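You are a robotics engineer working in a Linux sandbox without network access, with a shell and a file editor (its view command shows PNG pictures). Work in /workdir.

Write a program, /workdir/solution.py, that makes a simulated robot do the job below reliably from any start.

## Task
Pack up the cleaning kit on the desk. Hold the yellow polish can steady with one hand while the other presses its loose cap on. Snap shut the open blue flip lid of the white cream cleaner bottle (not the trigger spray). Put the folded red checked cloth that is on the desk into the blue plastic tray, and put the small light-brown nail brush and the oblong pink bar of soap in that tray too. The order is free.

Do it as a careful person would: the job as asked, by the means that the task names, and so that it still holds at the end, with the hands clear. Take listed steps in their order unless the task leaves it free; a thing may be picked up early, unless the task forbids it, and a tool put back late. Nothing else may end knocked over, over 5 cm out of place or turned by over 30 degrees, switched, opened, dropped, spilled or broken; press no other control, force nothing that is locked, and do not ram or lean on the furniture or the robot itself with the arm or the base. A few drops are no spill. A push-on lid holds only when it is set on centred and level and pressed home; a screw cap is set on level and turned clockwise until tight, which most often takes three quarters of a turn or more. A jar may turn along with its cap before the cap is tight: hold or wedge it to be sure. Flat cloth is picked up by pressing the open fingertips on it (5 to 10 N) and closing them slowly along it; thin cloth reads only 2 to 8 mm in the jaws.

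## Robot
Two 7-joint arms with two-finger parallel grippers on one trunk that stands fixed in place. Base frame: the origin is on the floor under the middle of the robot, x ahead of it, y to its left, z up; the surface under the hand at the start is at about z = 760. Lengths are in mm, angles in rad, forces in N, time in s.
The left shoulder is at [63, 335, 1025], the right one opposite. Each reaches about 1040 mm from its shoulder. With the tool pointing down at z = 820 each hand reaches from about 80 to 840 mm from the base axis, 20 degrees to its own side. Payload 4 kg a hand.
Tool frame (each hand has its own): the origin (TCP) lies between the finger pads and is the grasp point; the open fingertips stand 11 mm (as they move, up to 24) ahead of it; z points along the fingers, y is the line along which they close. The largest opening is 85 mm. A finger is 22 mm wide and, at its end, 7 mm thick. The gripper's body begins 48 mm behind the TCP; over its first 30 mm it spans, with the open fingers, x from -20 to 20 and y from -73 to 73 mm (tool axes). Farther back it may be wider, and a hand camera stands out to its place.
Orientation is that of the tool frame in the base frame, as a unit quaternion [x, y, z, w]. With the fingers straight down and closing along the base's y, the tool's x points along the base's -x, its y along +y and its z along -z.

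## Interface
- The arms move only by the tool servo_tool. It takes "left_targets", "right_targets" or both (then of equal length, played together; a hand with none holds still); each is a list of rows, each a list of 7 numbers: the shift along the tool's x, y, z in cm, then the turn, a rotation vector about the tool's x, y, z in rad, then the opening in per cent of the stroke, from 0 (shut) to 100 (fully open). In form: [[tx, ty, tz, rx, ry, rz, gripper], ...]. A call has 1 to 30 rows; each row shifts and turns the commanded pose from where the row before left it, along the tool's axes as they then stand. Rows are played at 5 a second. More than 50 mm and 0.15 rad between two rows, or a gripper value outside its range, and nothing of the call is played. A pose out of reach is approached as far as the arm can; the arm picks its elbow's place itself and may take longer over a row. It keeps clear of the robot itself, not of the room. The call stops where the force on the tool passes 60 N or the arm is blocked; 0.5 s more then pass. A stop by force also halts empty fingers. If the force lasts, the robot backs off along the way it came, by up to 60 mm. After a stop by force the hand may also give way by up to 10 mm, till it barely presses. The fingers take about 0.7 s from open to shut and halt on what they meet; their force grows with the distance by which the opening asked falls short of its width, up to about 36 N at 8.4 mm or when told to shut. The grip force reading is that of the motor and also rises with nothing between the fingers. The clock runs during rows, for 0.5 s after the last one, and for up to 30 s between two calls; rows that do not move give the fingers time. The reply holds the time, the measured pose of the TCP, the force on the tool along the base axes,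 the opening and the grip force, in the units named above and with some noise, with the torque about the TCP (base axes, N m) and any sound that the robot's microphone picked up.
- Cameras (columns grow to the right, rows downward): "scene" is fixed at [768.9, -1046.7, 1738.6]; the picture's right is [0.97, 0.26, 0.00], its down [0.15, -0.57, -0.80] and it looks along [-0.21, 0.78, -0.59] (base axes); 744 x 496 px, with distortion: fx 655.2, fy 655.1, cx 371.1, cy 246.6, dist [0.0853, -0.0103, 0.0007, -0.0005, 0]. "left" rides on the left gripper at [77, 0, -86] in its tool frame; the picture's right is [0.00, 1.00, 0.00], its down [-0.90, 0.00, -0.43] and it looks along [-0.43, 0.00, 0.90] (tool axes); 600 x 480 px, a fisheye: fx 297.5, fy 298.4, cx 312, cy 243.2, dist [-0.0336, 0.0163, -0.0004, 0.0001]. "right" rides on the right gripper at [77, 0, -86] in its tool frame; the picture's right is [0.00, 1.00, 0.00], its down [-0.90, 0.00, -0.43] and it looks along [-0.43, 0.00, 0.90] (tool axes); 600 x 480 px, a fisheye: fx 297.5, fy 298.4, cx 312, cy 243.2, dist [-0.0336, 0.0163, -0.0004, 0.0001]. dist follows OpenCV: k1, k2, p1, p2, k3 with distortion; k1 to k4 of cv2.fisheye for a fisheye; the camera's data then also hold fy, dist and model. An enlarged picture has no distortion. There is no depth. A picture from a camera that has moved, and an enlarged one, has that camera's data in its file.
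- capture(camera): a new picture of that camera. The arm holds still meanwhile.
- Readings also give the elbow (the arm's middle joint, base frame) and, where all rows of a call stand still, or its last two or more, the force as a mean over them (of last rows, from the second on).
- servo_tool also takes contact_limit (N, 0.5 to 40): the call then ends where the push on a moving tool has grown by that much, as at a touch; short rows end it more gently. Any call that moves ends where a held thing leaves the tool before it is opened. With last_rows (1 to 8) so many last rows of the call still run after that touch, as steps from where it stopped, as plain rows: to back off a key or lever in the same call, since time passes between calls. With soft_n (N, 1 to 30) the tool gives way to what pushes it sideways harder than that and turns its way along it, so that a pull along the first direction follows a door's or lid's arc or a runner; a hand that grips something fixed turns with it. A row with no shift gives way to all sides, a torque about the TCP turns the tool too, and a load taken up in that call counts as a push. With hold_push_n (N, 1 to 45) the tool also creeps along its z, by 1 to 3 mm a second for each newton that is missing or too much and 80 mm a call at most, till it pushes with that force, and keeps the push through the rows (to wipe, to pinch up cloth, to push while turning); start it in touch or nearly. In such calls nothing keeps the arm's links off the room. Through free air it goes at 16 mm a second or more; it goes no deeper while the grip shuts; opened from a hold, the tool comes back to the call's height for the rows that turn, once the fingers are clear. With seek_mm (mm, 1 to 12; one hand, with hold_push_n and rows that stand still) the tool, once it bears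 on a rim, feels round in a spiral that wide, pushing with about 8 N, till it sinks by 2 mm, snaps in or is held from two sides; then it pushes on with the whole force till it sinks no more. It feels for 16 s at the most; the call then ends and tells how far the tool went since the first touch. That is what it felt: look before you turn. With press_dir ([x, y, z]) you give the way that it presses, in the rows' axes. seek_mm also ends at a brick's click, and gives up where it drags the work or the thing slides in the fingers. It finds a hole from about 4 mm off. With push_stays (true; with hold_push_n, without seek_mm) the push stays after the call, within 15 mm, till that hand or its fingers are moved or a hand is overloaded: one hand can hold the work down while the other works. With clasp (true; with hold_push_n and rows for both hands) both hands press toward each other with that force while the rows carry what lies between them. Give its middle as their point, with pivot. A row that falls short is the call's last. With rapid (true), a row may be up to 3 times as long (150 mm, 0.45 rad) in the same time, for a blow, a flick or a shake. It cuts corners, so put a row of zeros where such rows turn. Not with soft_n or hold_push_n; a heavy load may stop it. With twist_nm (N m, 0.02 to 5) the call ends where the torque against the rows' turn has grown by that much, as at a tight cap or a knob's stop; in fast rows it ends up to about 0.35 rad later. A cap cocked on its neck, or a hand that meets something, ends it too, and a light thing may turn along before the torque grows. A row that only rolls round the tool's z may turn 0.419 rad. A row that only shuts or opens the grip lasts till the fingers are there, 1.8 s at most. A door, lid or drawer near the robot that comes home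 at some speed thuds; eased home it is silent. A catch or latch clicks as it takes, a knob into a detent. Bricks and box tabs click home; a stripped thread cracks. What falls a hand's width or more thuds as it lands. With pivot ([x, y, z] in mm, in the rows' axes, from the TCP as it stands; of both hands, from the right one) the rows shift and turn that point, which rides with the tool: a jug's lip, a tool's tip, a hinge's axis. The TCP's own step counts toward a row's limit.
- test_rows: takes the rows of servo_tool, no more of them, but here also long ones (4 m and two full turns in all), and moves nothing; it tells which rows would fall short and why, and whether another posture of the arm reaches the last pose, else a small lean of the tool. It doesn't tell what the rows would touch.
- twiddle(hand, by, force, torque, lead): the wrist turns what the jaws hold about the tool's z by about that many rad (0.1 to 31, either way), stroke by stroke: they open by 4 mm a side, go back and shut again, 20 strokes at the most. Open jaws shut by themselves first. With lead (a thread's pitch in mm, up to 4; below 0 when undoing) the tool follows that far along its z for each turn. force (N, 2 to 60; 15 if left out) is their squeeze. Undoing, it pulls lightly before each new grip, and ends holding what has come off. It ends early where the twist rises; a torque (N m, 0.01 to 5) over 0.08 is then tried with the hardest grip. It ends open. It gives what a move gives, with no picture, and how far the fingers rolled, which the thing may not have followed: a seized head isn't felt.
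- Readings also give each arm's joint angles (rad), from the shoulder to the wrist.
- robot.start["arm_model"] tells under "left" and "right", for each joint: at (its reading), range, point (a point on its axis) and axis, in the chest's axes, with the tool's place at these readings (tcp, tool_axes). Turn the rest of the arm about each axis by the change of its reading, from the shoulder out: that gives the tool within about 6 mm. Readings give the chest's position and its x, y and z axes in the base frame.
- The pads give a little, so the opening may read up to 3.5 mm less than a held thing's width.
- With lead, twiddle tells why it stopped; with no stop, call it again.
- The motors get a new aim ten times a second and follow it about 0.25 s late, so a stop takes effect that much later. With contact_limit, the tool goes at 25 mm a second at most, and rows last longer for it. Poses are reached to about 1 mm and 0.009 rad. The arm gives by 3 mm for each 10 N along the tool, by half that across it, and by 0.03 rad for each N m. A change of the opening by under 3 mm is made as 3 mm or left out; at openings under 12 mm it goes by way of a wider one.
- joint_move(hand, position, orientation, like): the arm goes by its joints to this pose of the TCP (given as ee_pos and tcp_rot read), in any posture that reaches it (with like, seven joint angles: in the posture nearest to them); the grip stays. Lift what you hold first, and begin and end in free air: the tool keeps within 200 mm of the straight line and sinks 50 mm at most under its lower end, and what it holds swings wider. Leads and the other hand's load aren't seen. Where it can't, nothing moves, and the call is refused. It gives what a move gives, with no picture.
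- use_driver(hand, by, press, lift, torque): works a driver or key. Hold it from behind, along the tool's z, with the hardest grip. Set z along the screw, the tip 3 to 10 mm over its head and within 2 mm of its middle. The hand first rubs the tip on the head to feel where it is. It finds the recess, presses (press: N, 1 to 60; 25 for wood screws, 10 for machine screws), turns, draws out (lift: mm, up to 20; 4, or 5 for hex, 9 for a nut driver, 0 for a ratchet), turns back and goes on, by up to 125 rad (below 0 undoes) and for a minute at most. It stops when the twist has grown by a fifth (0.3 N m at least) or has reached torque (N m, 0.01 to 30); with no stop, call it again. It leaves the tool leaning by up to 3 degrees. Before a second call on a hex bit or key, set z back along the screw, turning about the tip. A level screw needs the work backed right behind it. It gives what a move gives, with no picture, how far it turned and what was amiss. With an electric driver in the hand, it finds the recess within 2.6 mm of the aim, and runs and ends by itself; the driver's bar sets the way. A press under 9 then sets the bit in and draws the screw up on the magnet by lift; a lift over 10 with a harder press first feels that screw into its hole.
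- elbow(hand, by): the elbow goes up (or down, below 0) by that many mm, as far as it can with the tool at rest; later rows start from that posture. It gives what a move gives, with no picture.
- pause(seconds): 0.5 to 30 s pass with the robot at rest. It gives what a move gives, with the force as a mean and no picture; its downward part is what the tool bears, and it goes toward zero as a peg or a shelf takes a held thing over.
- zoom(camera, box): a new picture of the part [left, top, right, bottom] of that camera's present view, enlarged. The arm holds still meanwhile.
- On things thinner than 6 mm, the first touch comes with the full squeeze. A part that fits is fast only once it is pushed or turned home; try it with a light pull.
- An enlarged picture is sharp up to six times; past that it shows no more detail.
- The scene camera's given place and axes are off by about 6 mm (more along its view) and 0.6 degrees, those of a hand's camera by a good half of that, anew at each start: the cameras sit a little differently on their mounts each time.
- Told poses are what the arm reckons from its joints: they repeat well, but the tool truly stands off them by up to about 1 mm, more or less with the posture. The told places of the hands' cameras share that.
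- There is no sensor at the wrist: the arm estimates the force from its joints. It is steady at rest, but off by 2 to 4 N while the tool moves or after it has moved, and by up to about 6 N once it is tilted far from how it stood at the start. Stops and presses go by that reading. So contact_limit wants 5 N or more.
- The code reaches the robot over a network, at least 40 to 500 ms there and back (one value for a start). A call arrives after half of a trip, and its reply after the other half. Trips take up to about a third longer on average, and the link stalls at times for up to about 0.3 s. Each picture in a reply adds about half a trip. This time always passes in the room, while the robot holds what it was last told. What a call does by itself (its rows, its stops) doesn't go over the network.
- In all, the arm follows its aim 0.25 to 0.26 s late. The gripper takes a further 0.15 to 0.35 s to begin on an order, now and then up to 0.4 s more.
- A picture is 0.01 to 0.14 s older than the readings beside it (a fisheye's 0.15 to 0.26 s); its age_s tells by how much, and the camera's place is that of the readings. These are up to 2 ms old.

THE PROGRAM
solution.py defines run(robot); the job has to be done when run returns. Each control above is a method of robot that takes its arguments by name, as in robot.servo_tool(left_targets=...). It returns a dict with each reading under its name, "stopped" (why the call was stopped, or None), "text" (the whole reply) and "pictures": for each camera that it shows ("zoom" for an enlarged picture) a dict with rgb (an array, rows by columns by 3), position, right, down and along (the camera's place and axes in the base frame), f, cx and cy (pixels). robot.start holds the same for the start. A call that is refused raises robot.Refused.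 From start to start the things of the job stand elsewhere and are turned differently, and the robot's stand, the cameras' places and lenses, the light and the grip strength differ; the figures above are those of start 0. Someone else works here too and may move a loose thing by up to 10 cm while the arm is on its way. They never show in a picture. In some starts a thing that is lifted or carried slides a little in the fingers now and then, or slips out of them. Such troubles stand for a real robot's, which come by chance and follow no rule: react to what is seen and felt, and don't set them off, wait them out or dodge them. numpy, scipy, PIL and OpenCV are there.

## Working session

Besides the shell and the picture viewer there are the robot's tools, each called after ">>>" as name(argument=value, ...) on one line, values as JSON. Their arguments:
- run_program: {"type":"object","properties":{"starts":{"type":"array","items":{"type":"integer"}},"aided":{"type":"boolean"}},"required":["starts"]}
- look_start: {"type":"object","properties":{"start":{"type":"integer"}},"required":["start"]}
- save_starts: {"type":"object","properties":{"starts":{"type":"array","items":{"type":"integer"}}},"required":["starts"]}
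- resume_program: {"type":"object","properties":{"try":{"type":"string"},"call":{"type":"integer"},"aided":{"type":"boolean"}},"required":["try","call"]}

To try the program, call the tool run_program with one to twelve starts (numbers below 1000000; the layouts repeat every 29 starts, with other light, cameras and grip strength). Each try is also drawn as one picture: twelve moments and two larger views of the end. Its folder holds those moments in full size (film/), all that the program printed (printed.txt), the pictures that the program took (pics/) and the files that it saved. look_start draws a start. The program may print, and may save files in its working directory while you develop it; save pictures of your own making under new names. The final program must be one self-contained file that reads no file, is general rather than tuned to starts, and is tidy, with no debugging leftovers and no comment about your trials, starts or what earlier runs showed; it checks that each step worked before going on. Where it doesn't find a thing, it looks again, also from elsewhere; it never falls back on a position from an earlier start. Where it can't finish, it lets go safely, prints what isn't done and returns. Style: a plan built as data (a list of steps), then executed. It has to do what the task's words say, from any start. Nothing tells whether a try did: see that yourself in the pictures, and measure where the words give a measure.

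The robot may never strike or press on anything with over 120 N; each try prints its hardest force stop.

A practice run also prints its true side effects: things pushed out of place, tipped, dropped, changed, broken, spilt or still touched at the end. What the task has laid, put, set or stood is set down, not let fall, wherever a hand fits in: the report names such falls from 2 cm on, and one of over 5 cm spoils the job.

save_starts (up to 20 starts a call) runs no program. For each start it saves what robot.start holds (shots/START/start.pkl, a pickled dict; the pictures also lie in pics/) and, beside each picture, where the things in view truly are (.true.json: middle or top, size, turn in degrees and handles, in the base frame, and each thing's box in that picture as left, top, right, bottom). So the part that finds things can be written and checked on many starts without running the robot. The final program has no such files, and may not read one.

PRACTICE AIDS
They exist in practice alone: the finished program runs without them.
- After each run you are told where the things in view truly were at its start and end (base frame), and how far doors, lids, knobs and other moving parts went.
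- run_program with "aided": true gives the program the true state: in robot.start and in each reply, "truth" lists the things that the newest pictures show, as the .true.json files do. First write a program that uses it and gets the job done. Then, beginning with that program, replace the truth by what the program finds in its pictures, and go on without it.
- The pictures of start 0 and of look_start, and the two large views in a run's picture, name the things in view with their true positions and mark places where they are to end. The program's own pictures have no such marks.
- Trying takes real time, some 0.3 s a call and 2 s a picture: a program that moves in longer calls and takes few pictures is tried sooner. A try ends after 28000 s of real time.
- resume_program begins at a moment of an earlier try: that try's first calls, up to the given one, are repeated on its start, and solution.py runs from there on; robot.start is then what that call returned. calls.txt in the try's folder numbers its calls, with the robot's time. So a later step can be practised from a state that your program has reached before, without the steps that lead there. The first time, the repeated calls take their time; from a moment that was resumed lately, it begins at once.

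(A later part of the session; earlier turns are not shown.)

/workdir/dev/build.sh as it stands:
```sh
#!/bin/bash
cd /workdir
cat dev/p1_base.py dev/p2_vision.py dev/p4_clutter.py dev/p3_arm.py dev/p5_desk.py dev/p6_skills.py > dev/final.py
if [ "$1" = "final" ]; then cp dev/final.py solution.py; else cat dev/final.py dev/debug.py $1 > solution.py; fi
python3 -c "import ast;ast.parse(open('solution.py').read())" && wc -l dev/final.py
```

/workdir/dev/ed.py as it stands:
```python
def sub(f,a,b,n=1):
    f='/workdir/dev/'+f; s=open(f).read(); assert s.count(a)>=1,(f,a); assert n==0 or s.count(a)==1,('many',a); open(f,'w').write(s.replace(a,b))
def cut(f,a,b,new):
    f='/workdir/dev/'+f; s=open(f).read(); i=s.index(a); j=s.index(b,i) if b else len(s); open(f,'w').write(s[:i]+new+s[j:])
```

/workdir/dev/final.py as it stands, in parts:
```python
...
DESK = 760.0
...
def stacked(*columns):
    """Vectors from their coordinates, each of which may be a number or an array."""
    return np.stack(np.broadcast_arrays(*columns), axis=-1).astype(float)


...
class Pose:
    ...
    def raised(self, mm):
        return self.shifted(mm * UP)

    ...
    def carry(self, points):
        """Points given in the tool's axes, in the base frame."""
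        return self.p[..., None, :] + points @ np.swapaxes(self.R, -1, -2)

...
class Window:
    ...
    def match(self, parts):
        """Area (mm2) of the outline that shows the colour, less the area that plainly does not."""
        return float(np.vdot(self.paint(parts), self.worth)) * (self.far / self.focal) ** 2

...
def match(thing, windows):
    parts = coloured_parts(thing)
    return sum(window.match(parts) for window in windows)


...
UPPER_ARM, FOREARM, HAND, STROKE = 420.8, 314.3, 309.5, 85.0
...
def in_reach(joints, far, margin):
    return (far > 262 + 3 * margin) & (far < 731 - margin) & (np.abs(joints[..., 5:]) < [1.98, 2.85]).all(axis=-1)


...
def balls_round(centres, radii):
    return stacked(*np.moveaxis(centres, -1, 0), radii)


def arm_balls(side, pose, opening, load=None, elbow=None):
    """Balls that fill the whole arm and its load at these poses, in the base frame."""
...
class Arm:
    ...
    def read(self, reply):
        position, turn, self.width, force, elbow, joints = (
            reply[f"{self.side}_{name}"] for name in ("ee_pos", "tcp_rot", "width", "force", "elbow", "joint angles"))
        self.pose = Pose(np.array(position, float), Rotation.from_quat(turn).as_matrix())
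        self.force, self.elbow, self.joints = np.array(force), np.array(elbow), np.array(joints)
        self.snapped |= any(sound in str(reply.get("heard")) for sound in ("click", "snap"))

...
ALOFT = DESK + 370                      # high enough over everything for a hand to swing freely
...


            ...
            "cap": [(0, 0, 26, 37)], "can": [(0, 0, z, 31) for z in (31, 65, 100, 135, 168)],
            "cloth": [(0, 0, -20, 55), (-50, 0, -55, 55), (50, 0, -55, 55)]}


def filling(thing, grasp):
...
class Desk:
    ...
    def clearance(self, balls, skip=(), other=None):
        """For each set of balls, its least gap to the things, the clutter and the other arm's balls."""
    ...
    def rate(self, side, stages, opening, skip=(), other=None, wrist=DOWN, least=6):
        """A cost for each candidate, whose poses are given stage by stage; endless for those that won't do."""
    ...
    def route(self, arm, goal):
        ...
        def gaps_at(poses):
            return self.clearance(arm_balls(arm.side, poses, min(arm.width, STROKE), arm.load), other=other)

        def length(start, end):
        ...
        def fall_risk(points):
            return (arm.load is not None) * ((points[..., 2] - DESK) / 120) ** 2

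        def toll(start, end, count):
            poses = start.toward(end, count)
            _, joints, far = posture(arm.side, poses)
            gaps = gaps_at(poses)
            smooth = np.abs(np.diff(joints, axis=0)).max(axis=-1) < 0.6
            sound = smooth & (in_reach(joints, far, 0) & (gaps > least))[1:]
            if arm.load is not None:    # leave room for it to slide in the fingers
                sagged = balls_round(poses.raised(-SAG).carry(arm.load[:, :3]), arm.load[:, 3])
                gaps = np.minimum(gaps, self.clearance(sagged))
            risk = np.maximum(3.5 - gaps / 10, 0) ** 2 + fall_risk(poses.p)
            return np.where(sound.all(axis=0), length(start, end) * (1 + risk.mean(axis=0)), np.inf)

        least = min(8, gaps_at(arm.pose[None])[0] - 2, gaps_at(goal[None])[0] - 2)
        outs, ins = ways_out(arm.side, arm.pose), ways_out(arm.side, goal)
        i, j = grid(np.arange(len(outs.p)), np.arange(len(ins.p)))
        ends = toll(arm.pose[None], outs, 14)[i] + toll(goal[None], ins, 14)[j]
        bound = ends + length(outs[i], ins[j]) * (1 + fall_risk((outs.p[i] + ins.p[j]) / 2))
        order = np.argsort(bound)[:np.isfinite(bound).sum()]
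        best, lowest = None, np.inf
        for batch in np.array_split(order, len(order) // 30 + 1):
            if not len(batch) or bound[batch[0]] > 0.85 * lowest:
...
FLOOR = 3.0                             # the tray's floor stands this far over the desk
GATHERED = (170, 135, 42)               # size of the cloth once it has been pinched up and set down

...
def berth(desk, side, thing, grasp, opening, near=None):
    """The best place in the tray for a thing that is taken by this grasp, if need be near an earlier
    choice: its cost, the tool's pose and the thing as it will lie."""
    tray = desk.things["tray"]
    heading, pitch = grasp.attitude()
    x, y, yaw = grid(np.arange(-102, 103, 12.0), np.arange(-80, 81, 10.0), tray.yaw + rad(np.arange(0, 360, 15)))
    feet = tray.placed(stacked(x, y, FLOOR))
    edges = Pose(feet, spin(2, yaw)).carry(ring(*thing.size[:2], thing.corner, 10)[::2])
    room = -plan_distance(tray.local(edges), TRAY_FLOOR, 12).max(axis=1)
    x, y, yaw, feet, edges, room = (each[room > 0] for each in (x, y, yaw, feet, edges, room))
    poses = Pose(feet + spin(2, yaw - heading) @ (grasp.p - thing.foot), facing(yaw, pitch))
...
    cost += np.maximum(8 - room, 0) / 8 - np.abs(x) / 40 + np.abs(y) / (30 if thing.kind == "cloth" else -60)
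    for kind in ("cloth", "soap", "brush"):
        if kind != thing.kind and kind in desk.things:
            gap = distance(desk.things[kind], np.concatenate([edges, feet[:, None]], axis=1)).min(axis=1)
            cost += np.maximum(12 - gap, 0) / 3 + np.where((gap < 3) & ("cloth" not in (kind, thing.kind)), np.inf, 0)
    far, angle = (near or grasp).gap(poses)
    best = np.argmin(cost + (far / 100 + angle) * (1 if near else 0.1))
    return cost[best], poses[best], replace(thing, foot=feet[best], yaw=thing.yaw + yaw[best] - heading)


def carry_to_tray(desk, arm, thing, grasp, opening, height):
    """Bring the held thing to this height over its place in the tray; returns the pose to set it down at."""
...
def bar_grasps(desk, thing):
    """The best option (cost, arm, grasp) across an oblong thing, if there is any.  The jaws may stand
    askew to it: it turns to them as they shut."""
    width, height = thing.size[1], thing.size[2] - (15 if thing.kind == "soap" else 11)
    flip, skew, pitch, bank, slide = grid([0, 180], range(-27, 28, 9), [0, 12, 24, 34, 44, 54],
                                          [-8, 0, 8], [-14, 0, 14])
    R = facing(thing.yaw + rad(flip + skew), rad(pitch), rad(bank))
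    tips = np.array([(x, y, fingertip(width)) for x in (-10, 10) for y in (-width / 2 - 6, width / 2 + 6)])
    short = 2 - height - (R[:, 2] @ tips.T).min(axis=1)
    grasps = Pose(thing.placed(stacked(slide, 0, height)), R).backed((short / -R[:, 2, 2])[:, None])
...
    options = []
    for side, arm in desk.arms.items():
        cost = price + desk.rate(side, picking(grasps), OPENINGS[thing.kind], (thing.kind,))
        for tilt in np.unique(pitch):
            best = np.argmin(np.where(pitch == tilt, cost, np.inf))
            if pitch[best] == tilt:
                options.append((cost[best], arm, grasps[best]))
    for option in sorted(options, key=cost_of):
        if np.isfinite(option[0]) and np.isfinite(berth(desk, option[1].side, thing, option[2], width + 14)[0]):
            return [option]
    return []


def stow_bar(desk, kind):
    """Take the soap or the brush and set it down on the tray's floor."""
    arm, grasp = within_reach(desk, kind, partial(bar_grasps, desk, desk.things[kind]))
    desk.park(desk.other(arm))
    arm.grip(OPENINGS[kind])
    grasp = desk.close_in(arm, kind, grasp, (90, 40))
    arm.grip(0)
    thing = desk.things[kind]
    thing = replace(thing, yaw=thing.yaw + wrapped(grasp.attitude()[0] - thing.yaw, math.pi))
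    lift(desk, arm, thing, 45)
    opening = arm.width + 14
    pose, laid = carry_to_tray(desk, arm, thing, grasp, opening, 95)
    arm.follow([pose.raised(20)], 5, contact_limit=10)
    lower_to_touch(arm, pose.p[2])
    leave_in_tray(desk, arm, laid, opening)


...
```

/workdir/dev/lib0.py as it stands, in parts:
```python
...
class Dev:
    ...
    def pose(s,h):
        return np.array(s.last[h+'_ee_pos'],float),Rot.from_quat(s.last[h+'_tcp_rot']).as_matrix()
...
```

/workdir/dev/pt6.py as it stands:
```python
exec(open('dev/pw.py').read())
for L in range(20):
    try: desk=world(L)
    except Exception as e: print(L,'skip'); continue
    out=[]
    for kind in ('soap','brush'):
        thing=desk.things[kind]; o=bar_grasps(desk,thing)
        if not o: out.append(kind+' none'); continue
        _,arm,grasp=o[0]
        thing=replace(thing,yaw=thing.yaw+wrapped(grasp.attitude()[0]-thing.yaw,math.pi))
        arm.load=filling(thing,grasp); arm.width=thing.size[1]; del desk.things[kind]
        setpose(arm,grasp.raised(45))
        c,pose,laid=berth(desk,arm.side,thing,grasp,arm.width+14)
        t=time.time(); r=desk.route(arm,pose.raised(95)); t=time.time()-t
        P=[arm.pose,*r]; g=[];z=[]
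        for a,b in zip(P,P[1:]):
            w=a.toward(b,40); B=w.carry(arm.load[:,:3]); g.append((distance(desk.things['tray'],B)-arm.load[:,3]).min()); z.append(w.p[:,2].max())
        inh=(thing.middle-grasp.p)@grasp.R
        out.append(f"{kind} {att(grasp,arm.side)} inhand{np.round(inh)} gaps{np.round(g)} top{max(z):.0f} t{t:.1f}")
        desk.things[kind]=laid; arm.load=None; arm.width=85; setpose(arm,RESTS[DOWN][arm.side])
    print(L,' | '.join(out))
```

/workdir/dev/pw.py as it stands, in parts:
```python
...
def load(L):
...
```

View /workdir/view/a.png

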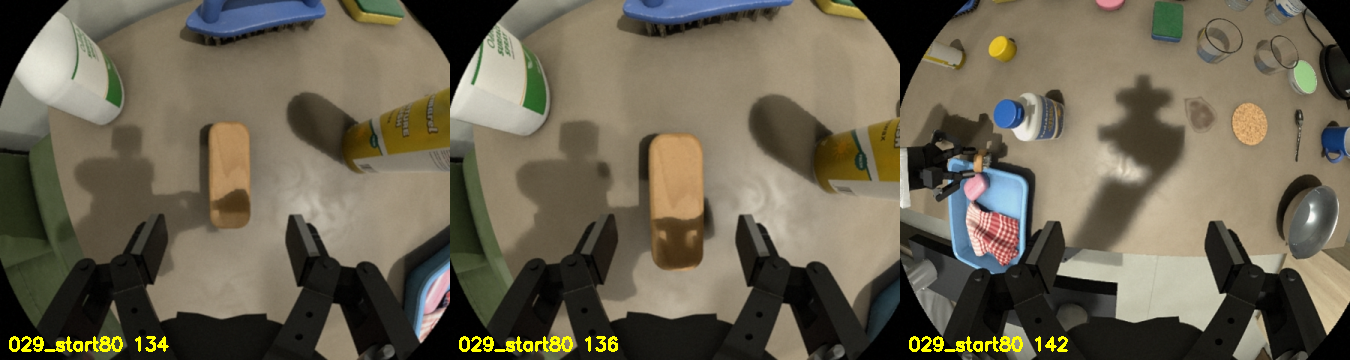

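```bash
cd /workdir; sed -n '/^#137 /,/^#149 /p' runs/029_start80/log.txt | cut -c1-160 | head -20; python3 - <<'E'
import re,glob,numpy as np
for f in sorted(glob.glob('runs/02[2-9]*/log.txt')):
    seq=[]
    for l in open(f):
        m=re.match(r'#(\d+) t\d+ (\w) .*\] \[(-?\d+),(-?\d+)\] F.*w([\d.]+) .*\[(soap|brush) \[(.*?)\] t(\w+)\]',l)
        if m and float(m[5])>20 and (15<int(m[8])<85 or 95<int(m[8])<165): seq.append(f"#{m[1]} {m[6]} p{m[4]} w{m[5]} [{m[7]}] t{m[8]}")
    if seq: print(f[5:-8],'; '.join(seq[:2]))
E
```

```text
#137 t286 l 9 14 [825.2,190.6,786] [-19,24] F[-0,2,0] w72.5 J[0.1,1,-0.2,0.7,0.3]   
#138 t288 l 2 [825.4,190.7,786.5] [-19,24] F[-1,3,0] w35.7 J[0.1,1,-0.2,0.7,0.3]   
#139 t289 l 3 [825.3,190.9,830.6] [-19,24] F[0,2,-1] w35.7 J[0.1,0.9,-0.2,0.8,0.3]   [brush [-2,0,10] t0]
   JUMP#139-140 checked cloth [422,-85,780] [317,-101,780] None None None
   JUMP#139-140 blue plastic tray [473,-94,790] [367,-115,790] 86.0 82.0 0
   JUMP#139-140 bar of soap [557,-49,779] [456,-75,779] -49.0 -53.0 0
#140 t295 l 22 [535.4,-145.5,885.4] [-94,24] F[1,1,-1] w36.0 J[-0.4,1.2,-0,0.9,1]   [brush [-10,-0,46] t58]
   see#142 tray 2 [370,-114] -7  q0.82 err[3,1] 1d z790 tilt0
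#143 t299 l 11 [310.6,-154.5,885.6] [-97,24] F[-0,1,-1] w36.0 J[-0.4,1.8,-0.1,0.5,0.8]   [brush [-10,0,47] t57]
   see#145 tray 2 [369,-113] -8  q0.86 err[2,2] -0d z790 tilt0
#146 t302 l 16 10 [310.6,-156,859.6] [-98,25] F[-1,-1,3] w36.0 J[-0.5,1.8,-0,0.4,0.8] STOP r9 touch  [brush [-10,0,47] t57]
#147 t304 l 27 6 [312.5,-156.6,857.2] [-97,25] F[1,0,1] w36.0 J[-0.4,1.8,-0,0.4,0.8] STOP r4 touch  [brush [-12,-0,46] t54]
#148 t305 l 2 [312.5,-156.7,857.3] [-97,25] F[1,1,-0] w49.9 J[-0.4,1.8,-0,0.4,0.8]   [brush [-5,-12,56] t33]
#149 t307 l 5 [313.1,-156.7,932.8] [-97,25] F[-2,1,-2] w49.9 J[-0.5,1.7,-0.1,0.6,0.8]   
022_start59 #88 brush p24 w36.0 [-8,-1,30] t39
024_start71 #132 brush p34 w36.0 [-21,-0,18] t29
028_start49 #83 brush p34 w36.0 [-12,-0,25] t21
028_start51 #84 brush p24 w36.0 [-15,0,23] t71; #87 brush p24 w36.0 [-15,0,23] t71
029_start53 #90 brush p24 w36.1 [-7,-1,35] t30; #91 brush p24 w36.1 [-6,-0,37] t34
029_start80 #140 brush p24 w36.0 [-10,-0,46] t58; #143 brush p24 w36.0 [-10,0,47] t57
```

```bash
cd /workdir; python3 - <<'E'
exec(open('/workdir/dev/ed.py').read())
sub('p5_desk.py','''SAG = 28                                # how much lower a thing may come to hang than it was taken
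''','')
sub('p5_desk.py','''(50, 0, -55, 55)]}
''','''(50, 0, -55, 55)]}
SAGS = {"soap": 28, "brush": 72, "cap": 25, "cloth": 20}   # how much lower it may hang once it has slid or swung
''')
sub('p5_desk.py','''            return self.clearance(arm_balls(arm.side, poses, min(arm.width, STROKE), arm.load), other=other)
''','''            """The gap of the arm with its load and, along a last axis, that of the load once it has sagged."""
            gaps = self.clearance(arm_balls(arm.side, poses, min(arm.width, STROKE), arm.load), other=other)
            if arm.load is None:
                return stacked(gaps)
            sagged, radii = poses.raised(-SAGS[arm.held]).carry(arm.load[:, :3]), arm.load[:, 3]
            sagged[..., 2] = np.maximum(sagged[..., 2], DESK + radii)
            return stacked(gaps, self.clearance(balls_round(sagged, radii)))
''')
cut('p5_desk.py','''            sound = smooth &''','''            return np.where(sound''','''            sound = smooth & (in_reach(joints, far, 0) & (gaps > least).all(axis=-1))[1:]
            risk = np.maximum(3.5 - gaps.min(axis=-1) / 10, 0) ** 2 + fall_risk(poses.p)
''')
sub('p5_desk.py','''least = min(8, gaps_at(arm.pose[None])[0] - 2, gaps_at(goal[None])[0] - 2)''','''least = np.minimum(gaps_at(arm.pose[None]), gaps_at(goal[None])).clip(max=10) - 2''')
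sub('p6_skills.py','''carry_to_tray(desk, arm, thing, grasp, opening, 95)''','''carry_to_tray(desk, arm, thing, grasp, opening, OVER_RIM + SAGS[kind])''')
sub('p6_skills.py','''    cost = desk.rate(side, [poses, poses.raised(95)], opening, (thing.kind, "cloth"), least=4)''','''    stages = [poses, poses.raised(OVER_RIM + SAGS[thing.kind])]
    cost = desk.rate(side, stages, opening, (thing.kind, "cloth"), least=4)''')
sub('p6_skills.py','''GATHERED = ''','''OVER_RIM = 70.0                         # a height over that floor which clears the rim
GATHERED = ''')
sub('p6_skills.py','''    price = (skew / 18) ** 2 + np.abs(bank) / 5 + np.abs(slide) / 7 + (pitch / 55) ** 2''','''    price = (skew / 18) ** 2 + np.abs(bank) / 5 + np.abs(slide) / 7 + (pitch / (55 if thing.kind == "soap" else 28)) ** 2''')
E
dev/build.sh; sed -n '/    def route/,/    def travel/p' dev/p5_desk.py; awk 'length>120' dev/final.py
sed -i 's/range(20)/range(29)/; s/arm.width=thing.size\[1\]/arm.held=kind; arm.width=thing.size[1]/; s/pose.raised(95)/pose.raised(OVER_RIM+SAGS[kind])/' dev/pt6.py; python3 dev/pt6.py | sed -e 's/inhand\[[^]]*\]//g; s/\.//g; s/  */ /g'
```

```text
1767 dev/final.py
    def route(self, arm, goal):
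        """A short clear way to a pose, as a list of corners: one near its start, one near its end, and the end."""
        other = self.other(arm).balls()

        def gaps_at(poses):
            """The gap of the arm with its load and, along a last axis, that of the load once it has sagged."""
            gaps = self.clearance(arm_balls(arm.side, poses, min(arm.width, STROKE), arm.load), other=other)
            if arm.load is None:
                return stacked(gaps)
            sagged, radii = poses.raised(-SAGS[arm.held]).carry(arm.load[:, :3]), arm.load[:, 3]
            sagged[..., 2] = np.maximum(sagged[..., 2], DESK + radii)
            return stacked(gaps, self.clearance(balls_round(sagged, radii)))

        def length(start, end):
            far, angle = start.gap(end)
            return np.maximum(far, 250 * angle)

        def fall_risk(points):
            return (arm.load is not None) * ((points[..., 2] - DESK) / 120) ** 2

        def toll(start, end, count):
            poses = start.toward(end, count)
            _, joints, far = posture(arm.side, poses)
            gaps = gaps_at(poses)
            smooth = np.abs(np.diff(joints, axis=0)).max(axis=-1) < 0.6
            sound = smooth & (in_reach(joints, far, 0) & (gaps > least).all(axis=-1))[1:]
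            risk = np.maximum(3.5 - gaps.min(axis=-1) / 10, 0) ** 2 + fall_risk(poses.p)
            return np.where(sound.all(axis=0), length(start, end) * (1 + risk.mean(axis=0)), np.inf)

        least = np.minimum(gaps_at(arm.pose[None]), gaps_at(goal[None])).clip(max=10) - 2
        outs, ins = ways_out(arm.side, arm.pose), ways_out(arm.side, goal)
        i, j = grid(np.arange(len(outs.p)), np.arange(len(ins.p)))
        ends = toll(arm.pose[None], outs, 14)[i] + toll(goal[None], ins, 14)[j]
        bound = ends + length(outs[i], ins[j]) * (1 + fall_risk((outs.p[i] + ins.p[j]) / 2))
        order = np.argsort(bound)[:np.isfinite(bound).sum()]
        best, lowest = None, np.inf
        for batch in np.array_split(order, len(order) // 30 + 1):
            if not len(batch) or bound[batch[0]] > 0.85 * lowest:
                break
            cost = ends[batch] + toll(outs[i[batch]], ins[j[batch]], 32)
            if cost.min() < lowest:
                best, lowest = batch[np.argmin(cost)], cost.min()
        if best is None:
            raise Trouble(f"there is no clear way for the {arm.side} hand")
        return outs[i[best]], ins[j[best]], goal

    def travel(self, arm, goal):
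    price = (skew / 18) ** 2 + np.abs(bank) / 5 + np.abs(slide) / 7 + (pitch / (55 if thing.kind == "soap" else 28)) ** 2
0 soap l h-19 p12 gaps[91 48 46] top909 t04 | brush l h-49 p24 gaps[221 84 87] top957 t07
1 soap l h67 p24 gaps[309 55 45] top910 t04 | brush l h-29 p24 gaps[131 86 89] top957 t06
2 soap l h-39 p24 gaps[93 51 45] top910 t05 | brush l h72 p0 gaps[242 89 92] top955 t04
3 soap l h9 p24 gaps[173 56 47] top910 t04 | brush l h-66 p12 gaps[79 90 90] top961 t03
4 soap l h-6 p24 gaps[58 50 45] top910 t06 | brush l h-56 p12 gaps[48 75 86] top956 t04
5 soap l h15 p24 gaps[261 47 53] top910 t04 | brush r h58 p24 gaps[32 87 87] top962 t04
6 soap l h-22 p12 gaps[42 52 53] top914 t04 | brush l h-47 p24 gaps[161 86 87] top957 t04
7 soap l h47 p24 gaps[270 46 47] top910 t04 | brush l h32 p12 gaps[188 104 90] top996 t03
8 soap l h16 p12 gaps[202 45 47] top909 t04 | brush l h-78 p12 gaps[126 80 90] top956 t03
9 soap l h-86 p0 gaps[132 53 48] top907 t04 | brush l h42 p34 gaps[190 87 87] top961 t06
10 soap l h-55 p0 gaps[252 57 49] top907 t04 | brush l h56 p34 gaps[418 94 86] top959 t03
11 soap l h-65 p34 gaps[167 44 47] top910 t04 | brush l h4 p0 gaps[267 101 90] top955 t05
12 soap l h-25 p0 gaps[54 50 52] top907 t03 | brush l h-54 p24 gaps[321 86 87] top957 t08
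13 soap l h32 p44 gaps[201 49 45] top909 t03 | brush r h33 p34 gaps[259 102 89] top996 t03
14 soap l h-57 p34 gaps[347 47 45] top910 t03 | brush l h47 p0 gaps[26 63 92] top995 t07
15 soap l h54 p12 gaps[190 52 53] top949 t05 | brush l h-64 p12 gaps[89 77 90] top956 t03
16 soap l h56 p0 gaps[201 49 52] top907 t03 | brush l h8 p0 gaps[81 78 92] top955 t05
17 soap l h0 p24 gaps[181 56 45] top910 t04 | brush l h56 p0 gaps[98 92 92] top960 t05
18 soap none | brush l h-8 p34 gaps[184 88 87] top956 t06
19 soap l h31 p0 gaps[123 53 52] top907 t03 | brush l h-31 p34 gaps[186 89 89] top961 t05
20 soap l h22 p0 gaps[215 54 48] top907 t05 | brush l h-60 p24 gaps[377 87 87] top957 t04
21 soap l h-44 p24 gaps[273 48 45] top910 t05 | brush l h-43 p34 gaps[133 87 87] top964 t05
22 soap l h58 p0 gaps[141 54 47] top907 t03 | brush l h-23 p24 gaps[228 83 87] top997 t07
23 soap l h-45 p24 gaps[266 47 53] top910 t07 | brush l h70 p0 gaps[208 87 92] top955 t04
24 soap l h-1 p24 gaps[61 51 47] top910 t07 | brush l h-33 p24 gaps[261 94 89] top957 t03
25 soap none | brush l h14 p12 gaps[124 83 89] top956 t06
26 soap l h-27 p12 gaps[95 57 52] top909 t04 | brush l h18 p12 gaps[24 90 90] top961 t07
27 soap l h24 p12 gaps[208 44 53] top909 t05 | brush l h-47 p34 gaps[216 97 87] top956 t06
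28 soap l h-42 p44 gaps[127 54 47] top909 t04 | brush r h37 p34 gaps[84 87 87] top961 t05
```

```bash
cd /workdir && wc -l dev/p*_*.py && awk 'length>120{print FILENAME": "FNR}' dev/p[1-6]_*.py && cat dev/build.sh && cat dev/p1_base.py
```

```text
  254 dev/p1_base.py
  368 dev/p2_vision.py
  167 dev/p3_arm.py
   47 dev/p4_clutter.py
  238 dev/p5_desk.py
  693 dev/p6_skills.py
 1767 total
dev/p6_skills.py: 382
#!/bin/bash
cd /workdir
cat dev/p1_base.py dev/p2_vision.py dev/p4_clutter.py dev/p3_arm.py dev/p5_desk.py dev/p6_skills.py > dev/final.py
if [ "$1" = "final" ]; then cp dev/final.py solution.py; else cat dev/final.py dev/debug.py $1 > solution.py; fi
python3 -c "import ast;ast.parse(open('solution.py').read())" && wc -l dev/final.py
"""Pack up the cleaning kit: shut the flip lid, fill the tray and cap the polish can.

Things are found by laying their outlines over colour maps of the pictures.  Hand poses are
picked from many candidates by reach and by clearance, and every step is checked by touch,
sound or sight before the next begins.  Lengths are in mm, angles in rad, forces in N.
"""
import itertools
import math
from dataclasses import dataclass, replace
from functools import partial

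import cv2
import numpy as np
from scipy import ndimage
from scipy.spatial.distance import cdist
from scipy.spatial.transform import Rotation

DESK = 760.0
UP = np.array([0.0, 0.0, 1.0])
rad = np.radians


class Trouble(Exception):
    """A step did not go as it should; it is begun again from a fresh look."""


class Moved(Trouble):
    """A thing was not where the step expected it, but its new place has been seen."""


def cost_of(option):
    """An option is a tuple of a cost and whatever is to be chosen; an endless cost rules it out."""
    return option[0]


def cheapest(options, complaint):
    """The choice that costs least."""
    cost, *choice = min(options, key=cost_of, default=(np.inf,))
    if not np.isfinite(cost):
        raise Trouble(complaint)
    return choice


# --------------------------------------------------------------------------- geometry

def unit(v):
    return v / np.linalg.norm(v, axis=-1, keepdims=True)


def spin(axis, angle):
    """Rotation matrices about a coordinate axis (0, 1 or 2), one for each angle."""
    angle = np.asarray(angle, float)
    i, j = (axis + 1) % 3, (axis + 2) % 3
    m = np.zeros(angle.shape + (3, 3))
    m[..., axis, axis] = 1
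    m[..., i, i] = m[..., j, j] = np.cos(angle)
    m[..., j, i], m[..., i, j] = np.sin(angle), -np.sin(angle)
    return m


def facing(heading, pitch, bank=0.0):
    """Tool axes with the camera toward heading and the fingers swung that way from straight
    down by pitch; bank tips the line along which they close."""
    return spin(2, heading) @ spin(0, bank) @ spin(1, -np.asarray(pitch)) @ np.diag([1.0, -1.0, -1.0])


def stacked(*columns):
    """Vectors from their coordinates, each of which may be a number or an array."""
    return np.stack(np.broadcast_arrays(*columns), axis=-1).astype(float)


def grid(*axes):
    """Every combination of the axes' values, as one flat array for each axis."""
    return [a.ravel() for a in np.meshgrid(*axes, indexing="ij")]


def wrapped(angle, period=2 * math.pi):
    return (angle + period / 2) % period - period / 2


@dataclass
class Pose:
    """One pose of a tool, or an array of them."""
    p: np.ndarray
    R: np.ndarray

    def __getitem__(self, index):
        return Pose(self.p[index], self.R[index])

    def shifted(self, by):
        return Pose(self.p + by, self.R)

    def raised(self, mm):
        return self.shifted(mm * UP)

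    def backed(self, mm):
        return self.shifted(-mm * self.R[..., 2])

    def carry(self, points):
        """Points given in the tool's axes, in the base frame."""
        return self.p[..., None, :] + points @ np.swapaxes(self.R, -1, -2)

    def attitude(self):
        """The heading and the pitch, as facing takes them."""
        return math.atan2(self.R[0, 1], -self.R[1, 1]), math.atan2(self.R[2, 0], -self.R[2, 2])

    def turn_to(self, other):
        """The rotation vector that leads to another pose, in this one's axes."""
        return Rotation.from_matrix(np.swapaxes(self.R, -1, -2) @ other.R).as_rotvec()

    def gap(self, other):
        """The distance and the angle to another pose."""
        return np.linalg.norm(other.p - self.p, axis=-1), np.linalg.norm(self.turn_to(other), axis=-1)

    def toward(self, other, count):
        """This many poses, evenly spaced from this one to another, along a new first axis."""
        turns = np.linspace(0, self.turn_to(other), count)
        turns = Rotation.from_rotvec(turns.reshape(-1, 3)).as_matrix().reshape(turns.shape + (3,))
        return Pose(np.linspace(self.p, other.p, count), self.R @ turns)


def turned_about(point, R):
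    """Poses that share one point."""
    return Pose(np.tile(point, (len(R), 1)), R)


# --------------------------------------------------------------------------- the things

SIZES = {"tray": (303, 255, 60), "cloth": (190, 190, 30), "soap": (87, 57, 30), "brush": (95, 36, 34),
         "can": (57, 57, 195), "cap": (57, 57, 52), "bottle": (46, 80, 205)}
CORNERS = {"tray": 24, "cloth": 10, "soap": 23, "brush": 10, "can": 28.5, "cap": 28.5, "bottle": 18}
TRAY_FLOOR = np.array([128.0, 104.0])   # half sizes of its flat inside
BAND = (146.0, 160.0)                   # heights between which the can is yellow all round
CAP_SEAT = 164.0                        # height of the seated cap's rim over the can's foot
HINGE = np.array([20.0, 0.0, 207.0])    # of the flip lid, in the bottle's axes
LID_TOP = 8.0                           # the lid's outer face stands this far off the hinge
TIPS = (np.eye(3), spin(0, rad(90)), spin(0, rad(180)), spin(1, rad(76)))   # upright, on its side, back or end


@dataclass
class Thing:
    kind: str
    foot: np.ndarray                    # middle of its underside
    yaw: float = 0.0                    # of its length; of the bottle, toward the hinge
    lid: float = 0.0                    # how far the bottle's lid stands open
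    tipped: int = 0                     # which of the TIPS it has come to rest in
    extent: tuple = None                # the cloth's size as it lies

    @property
    def size(self):
        return np.abs(TIPS[self.tipped]) @ (self.extent or SIZES[self.kind])

    @property
    def corner(self):
        return 8 if self.tipped % 2 else CORNERS[self.kind]

    @property
    def middle(self):
        return self.foot + self.size[2] / 2 * UP

    @property
    def axes(self):
        return spin(2, self.yaw)

    def local(self, points):
        return (points - self.foot) @ self.axes

    def placed(self, points):
        return self.foot + points @ self.axes.T

    def shaped(self, points):
        """Points of the upright thing, where they are as it lies."""
        if not self.tipped:
            return self.placed(points)
        return self.middle + (points - SIZES[self.kind][2] / 2 * UP) @ (self.axes @ TIPS[self.tipped]).T


def ring(length, width, corner, z):
    """Points round a level rectangle with rounded corners."""
    a = rad(np.arange(4.5, 360, 9))
    way = np.column_stack([np.cos(a), np.sin(a)])
    xy = np.sign(way) * (np.array([length, width]) / 2 - corner) + corner * way
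    return stacked(*xy.T, z)


def body(kind, *levels):
    """Points of a convex solid: the kind's ground plan, drawn in by some mm at each height."""
    length, width, _ = SIZES[kind]
    return np.vstack([ring(length - 2 * d, width - 2 * d, max(CORNERS[kind] - d, 1), z) for z, d in levels])


def disc(radius, low, high):
    return np.vstack([ring(2 * radius, 2 * radius, radius, z) for z in (low, high)])


SHAPES = {"tray": body("tray", (60, 0), (54, 0), (0, 22)),
          "hollow": body("tray", (60, 28), (5, 32)),
          "soap": body("soap", (0, 10), (5, 2.5), (15, 0), (25, 2.5), (30, 10)),
          "brush": body("brush", (14, 0), (30, 0), (34, 3)),
          "flank": np.array([(x, y, z) for x, y in ((-47, 10), (-39, 18), (39, 18), (47, 10)) for z in (16, 33)]),
          "bristles": body("brush", (0, 3), (14, 4)),
          "cap": body("cap", (0, 1), (49, 1.5), (52, 4)),
          "label": disc(28, 5, BAND[0]), "band": disc(28, *BAND),
          "dome": body("can", (BAND[1], 0.5), (172, 3.5), (184, 13), (195, 21)),
          "can": body("can", (0, 0), (165, 0), (195, 20)),
          "bottle": body("bottle", (0, 0), (165, 0), (190, 12)),
          "shoulder": body("bottle", (135, 0), (160, 1), (186, 10)),
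          "neck": disc(19.3, 190, 205),
          "lid": disc(19.3, -2, LID_TOP) - [20, 0, 0]}
# A part is all in its thing's colour, partly so, white or grey, or holds other things.
PLAIN, MIXED, PALE, ROOMY = (1, 0, 0, 0), (0, 1, 0, 0), (0, 0, 1, 0), (0, 0, 0, 1)
PAINT = {("tray", 0): (("tray", PLAIN), ("hollow", ROOMY)),
         ("can", 0): (("label", MIXED), ("band", PLAIN), ("dome", PALE)),
         ("brush", 1): (("brush", ROOMY), ("bristles", PALE), ("flank", PLAIN)),
         ("brush", 2): (("brush", PLAIN), ("bristles", MIXED)),
         ("brush", 3): (("bristles", ROOMY), ("brush", PLAIN))}


def coloured_parts(thing):
    """The convex parts that show the thing's colour, in the order in which they cover each other."""
    if thing.kind == "bottle":
        lid = HINGE + SHAPES["lid"] @ spin(1, thing.lid).T
        parts = [(SHAPES["shoulder"], PALE), (SHAPES["neck"], PLAIN), (lid, PLAIN)]
    else:
        parts = [(SHAPES[name], paint) for name, paint in PAINT.get((thing.kind, thing.tipped), [(thing.kind, PLAIN)])]
    return [(thing.shaped(points), paint) for points, paint in parts]


def plan_distance(local, half, corner):
    """Signed distance from a rectangle with rounded corners."""
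    d = np.abs(local[..., :2]) - (np.asarray(half) - corner)
    return np.linalg.norm(np.maximum(d, 0), axis=-1) + np.minimum(d.max(axis=-1), 0) - corner


def column_distance(beside, above):
    """Signed distance from an upright column, given those from its side and from its top."""
    return np.hypot(np.maximum(beside, 0), np.maximum(above, 0)) + np.minimum(np.maximum(beside, above), 0)


def distance(thing, points):
    """Signed distance of points from a thing."""
    local = thing.local(points)
    z = local[..., 2]
    length, width, height = thing.size
    beside = plan_distance(local, (length / 2, width / 2), thing.corner)
    if thing.kind == "tray":
        inside = plan_distance(local, TRAY_FLOOR, 12) - np.clip(z, 0, height) / 6
        return column_distance(np.maximum(beside, -inside), z - height)
    if thing.kind == "bottle":
        lid = column_distance(plan_distance(local - [15, 0, 0], (36, 22), 15), z - 250)
        return np.minimum(column_distance(beside, z - 195), lid)
    if thing.kind == "can":
        return np.minimum(column_distance(beside, z - 175), column_distance(beside + 13, z - height))
    return column_distance(beside, z - height)
```

```bash
cd /workdir && cat dev/p5_desk.py
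```

```text
# --------------------------------------------------------------------------- what is known, and getting about

ALOFT = DESK + 370                      # high enough over everything for a hand to swing freely


def station(x, y, heading, pitch):
    return Pose(np.array([x, y, ALOFT]), facing(rad(heading), rad(pitch)))


RESTS = {DOWN: {"left": station(540, 480, -5, 14), "right": station(540, -480, 5, 14)},
         LEVEL: {"left": station(700, 380, 4, 88), "right": station(700, -380, -4, 88)}}
LOOKOUTS = [("right", station(440, -340, 5, 36)), ("left", station(440, 120, -5, 36)),
            ("left", station(640, 300, 0, 28)), ("right", station(640, -140, 5, 28))]
MORE_LOOKOUTS = [("right", station(400, -200, 20, 8)), ("left", station(400, 260, -20, 8)),
                 ("right", station(730, -300, 10, 32)), ("left", station(730, 90, -15, 36))]
KINDS = ("can", "cap", "bottle", "tray", "cloth", "soap", "brush")
# Balls (x, y, z, radius) round a thing that hangs in the fingers, in its own axes.
FILLINGS = {"soap": [(x, y, 15, 19) for x in (-26, 0, 26) for y in (-12, 12)],
            "brush": [(x, 0, 18, 23) for x in (-30, -10, 10, 30)],
            "cap": [(0, 0, 26, 37)], "can": [(0, 0, z, 31) for z in (31, 65, 100, 135, 168)],
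            "cloth": [(0, 0, -20, 55), (-50, 0, -55, 55), (50, 0, -55, 55)]}
SAGS = {"soap": 28, "brush": 72, "cap": 25, "cloth": 20}   # how much lower it may hang once it has slid or swung


def filling(thing, grasp):
    """The balls round a thing, in the axes of the tool that takes it."""
    balls = np.array(FILLINGS[thing.kind], float)
    return np.column_stack([(thing.shaped(balls[:, :3]) - grasp.p) @ grasp.R, balls[:, 3]])


def ways_out(side, pose):
    """Poses round and above one, turned as it is or squarely away from the shoulder."""
    ahead, across, rise, square = grid([60, 0, -80, -160], [-110, 0, 110], [0, 25, 65, 130, 200, 280], [False, True])
    points = pose.p + np.column_stack([ahead, across, rise]) @ spin(2, bearing(side, pose.p)).T
    squared = facing(bearing(side, points), max(pose.attitude()[1], rad(25)))
    return Pose(points, np.where(square[:, None, None], squared, pose.R))


class Desk:
    """The arms, the things as last seen, and the ways between them."""

    def __init__(self, robot):
        self.robot = robot
        self.arms = {side: Arm(robot, side) for side in SIDES}
        self.things = {}
        self.unsure = set(KINDS)        # the things whose places call for a fresh look
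        self.handled = set()            # the things that have been lifted, and so may have fallen over
        self.clutter = None
        self.fastened = set()           # the things whose lid or cap has snapped home
        self.can_home = None            # where the can stood before it was first shifted

    def other(self, arm):
        return next(each for each in self.arms.values() if each is not arm)

    # ---- seeing

    def look(self, arm):
        picture = self.robot.capture(camera=arm.side)["pictures"][arm.side]
        if arm.mount is None:
            view = View(picture)
            arm.tint, arm.mount = view.tint, mount_error(view, arm.pose)
        return View(picture, arm.tint, np.vstack([each.balls() for each in self.arms.values()]), arm.pose.R @ arm.mount)

    def note(self, kind, views, near=None):
        """Find a thing in the views and keep its place; returns it, or None.  It takes more than one
        view to tell which way up a thing has fallen."""
        others = [each for each in self.things.values() if each.kind != kind]
        thing = find(kind, views, others, near, fallen=kind in self.handled and len(views) > 1)
        if thing:
            self.things[kind] = thing
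            self.unsure.discard(kind)
        return thing

    def sight(self, kind, views):
        """The thing, found anew round where it was."""
        thing = self.note(kind, views, self.things[kind])
        if not thing:
            raise Trouble(f"the {kind} is not where it was")
        return thing

    def confirm(self, arm, kind, tolerance):
        """Make sure by one look that a thing is still where several views showed it."""
        before = self.things[kind]
        if np.linalg.norm(self.sight(kind, [self.look(arm)]).foot - before.foot) > tolerance:
            raise Moved(f"the {kind} is not quite where it was")
        self.things[kind] = before

    def tour(self, lookouts):
        views = []
        for side, pose in lookouts:
            self.travel(self.arms[side], pose)
            views.append(self.look(self.arms[side]))
        return views

    def inspect(self, arm, kind):
        """The thing, found anew from three sides and from as near as is safe."""
        thing = self.things[kind]
        top = thing.foot + thing.size[2] * UP
        pitch, turn, depth = grid(rad([12, 27, 42]), rad([0, -30, 30]), [100, 150, 200, 260, 330])
        R = facing(bearing(arm.side, top) + turn, pitch)
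        views = []
        for across in (115, 0, -115):
            poses = Pose(top + R @ [-55, across, 0], R).backed(depth[:, None])
            cost = self.rate(arm.side, [poses], STROKE, other=self.other(arm).balls(), least=25)
            cost += depth / 50 + pitch + np.abs(turn)
            pose, = cheapest(zip(cost, poses), f"the {kind} can't be seen from near")
            views += self.tour([(arm.side, pose)])
        return self.sight(kind, views)

    def survey(self, wanted):
        """Look over the whole desk and take stock, from further places where a wanted thing stays hidden."""
        views = self.tour(LOOKOUTS)
        for kind in KINDS[2:] if "can" in self.fastened else KINDS:
            self.note(kind, views, self.things.get(kind))
        missing = [kind for kind in wanted if kind in self.unsure]
        more = self.tour(MORE_LOOKOUTS) if missing else []
        for kind in missing:
            if not self.note(kind, views + more):
                self.note(kind, more)
        self.clutter = self.clutter or Clutter(views, self.things.values())

    def locate(self, kinds):
        if self.unsure.intersection(kinds):
            for arm in self.arms.values():
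                self.park(arm)
            self.survey(kinds)
        for kind in self.unsure.intersection(kinds):
            raise Trouble(f"the {kind} is nowhere to be seen")
        for kind in self.handled.intersection(kinds):
            arm = self.nearer_arm(kind)
            self.park(self.other(arm))
            self.inspect(arm, kind)

    # ---- judging poses

    def clearance(self, balls, skip=(), other=None):
        """For each set of balls, its least gap to the things, the clutter and the other arm's balls."""
        centres, radii = balls[..., :3], balls[..., 3]
        gaps = [distance(thing, centres) for kind, thing in self.things.items() if kind not in skip]
        gaps.append(radii + 20 + 10 * (centres[..., 2] - radii - DESK))   # fingertips may all but touch the desk
        if self.clutter:
            gaps.append(self.clutter.distance(centres))
        if other is not None:
            apart = cdist(centres.reshape(-1, 3), other[:, :3]) - other[:, 3]
            gaps.append(apart.min(axis=1).reshape(radii.shape) - 8)
        return (np.min(gaps, axis=0) - radii).min(axis=-1)

    def rate(self, side, stages, opening, skip=(), other=None, wrist=DOWN, least=6):
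        """A cost for each candidate, whose poses are given stage by stage; endless for those that won't do."""
        cost = np.max([strain(side, poses, wrist) for poses in stages], axis=0)
        fit = np.isfinite(cost)
        if fit.any():
            gap = np.min([self.clearance(arm_balls(side, each[fit], opening), skip, other) for each in stages], axis=0)
            cost[fit] += np.where(gap < least, np.inf, (np.maximum(28 - gap, 0) / 12) ** 2)
        return cost

    # ---- getting about

    def route(self, arm, goal):
        """A short clear way to a pose, as a list of corners: one near its start, one near its end, and the end."""
        other = self.other(arm).balls()

        def gaps_at(poses):
            """The gap of the arm with its load and, along a last axis, that of the load once it has sagged."""
            gaps = self.clearance(arm_balls(arm.side, poses, min(arm.width, STROKE), arm.load), other=other)
            if arm.load is None:
                return stacked(gaps)
            sagged, radii = poses.raised(-SAGS[arm.held]).carry(arm.load[:, :3]), arm.load[:, 3]
            sagged[..., 2] = np.maximum(sagged[..., 2], DESK + radii)
            return stacked(gaps, self.clearance(balls_round(sagged, radii)))

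        def length(start, end):
            far, angle = start.gap(end)
            return np.maximum(far, 250 * angle)

        def fall_risk(points):
            return (arm.load is not None) * ((points[..., 2] - DESK) / 120) ** 2

        def toll(start, end, count):
            poses = start.toward(end, count)
            _, joints, far = posture(arm.side, poses)
            gaps = gaps_at(poses)
            smooth = np.abs(np.diff(joints, axis=0)).max(axis=-1) < 0.6
            sound = smooth & (in_reach(joints, far, 0) & (gaps > least).all(axis=-1))[1:]
            risk = np.maximum(3.5 - gaps.min(axis=-1) / 10, 0) ** 2 + fall_risk(poses.p)
            return np.where(sound.all(axis=0), length(start, end) * (1 + risk.mean(axis=0)), np.inf)

        least = np.minimum(gaps_at(arm.pose[None]), gaps_at(goal[None])).clip(max=10) - 2
        outs, ins = ways_out(arm.side, arm.pose), ways_out(arm.side, goal)
        i, j = grid(np.arange(len(outs.p)), np.arange(len(ins.p)))
        ends = toll(arm.pose[None], outs, 14)[i] + toll(goal[None], ins, 14)[j]
        bound = ends + length(outs[i], ins[j]) * (1 + fall_risk((outs.p[i] + ins.p[j]) / 2))
        order = np.argsort(bound)[:np.isfinite(bound).sum()]
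        best, lowest = None, np.inf
        for batch in np.array_split(order, len(order) // 30 + 1):
            if not len(batch) or bound[batch[0]] > 0.85 * lowest:
                break
            cost = ends[batch] + toll(outs[i[batch]], ins[j[batch]], 32)
            if cost.min() < lowest:
                best, lowest = batch[np.argmin(cost)], cost.min()
        if best is None:
            raise Trouble(f"there is no clear way for the {arm.side} hand")
        return outs[i[best]], ins[j[best]], goal

    def travel(self, arm, goal):
        """Take a hand to a pose; the wrist changes its bend high up at the hand's resting place."""
        now, then = (DOWN if posture(arm.side, pose)[1][5] > 0 else LEVEL for pose in (arm.pose, goal))
        if now != then:
            self.travel(arm, RESTS[now][arm.side])
            arm.swing(RESTS[then][arm.side])
        if max(arm.pose.gap(goal)[0], 100 * arm.pose.gap(goal)[1]) > 2:
            arm.move(*self.route(arm, goal), step=35 if arm.load is None else 25)
        if goal.p[2] >= ALOFT and np.abs(arm.joints - posture(arm.side, goal)[1]).max() > 0.4:
            arm.swing(goal)

    def park(self, arm):
        self.travel(arm, RESTS[DOWN][arm.side])

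    def nearer_arm(self, kind):
        return min(self.arms.values(), key=lambda arm: np.linalg.norm(self.things[kind].foot - shoulder(arm.side)))

    def close_in(self, arm, kind, grasp, distances):
        """Go up to a grasp along the fingers, looking from each distance; returns the grasp as it came to be."""
        self.travel(arm, grasp.backed(distances[0]))
        for back in (*distances[1:], 0):
            before, view = self.things[kind], self.look(arm)
            after = self.sight(kind, [view])
            if kind == "can":
                after.foot[:2] = yellow_edge(view, (before.foot + after.foot) / 2 + BAND[1] * UP, begins=False)[:2]
            turn = wrapped(after.yaw - before.yaw, math.pi) if kind in ("soap", "brush") or after.tipped else 0.0
            grasp = Pose(after.foot + spin(2, turn) @ (grasp.p - before.foot), spin(2, turn) @ grasp.R)
            gap = self.clearance(arm_balls(arm.side, grasp[None], arm.asked), (kind,), self.other(arm).balls())[0]
            if np.linalg.norm(after.foot - before.foot) > 20 or abs(turn) > 0.3 or gap < 1:
                raise Moved(f"the {kind} is not quite where it was")
            arm.creep(grasp.backed(back))
        return grasp
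```

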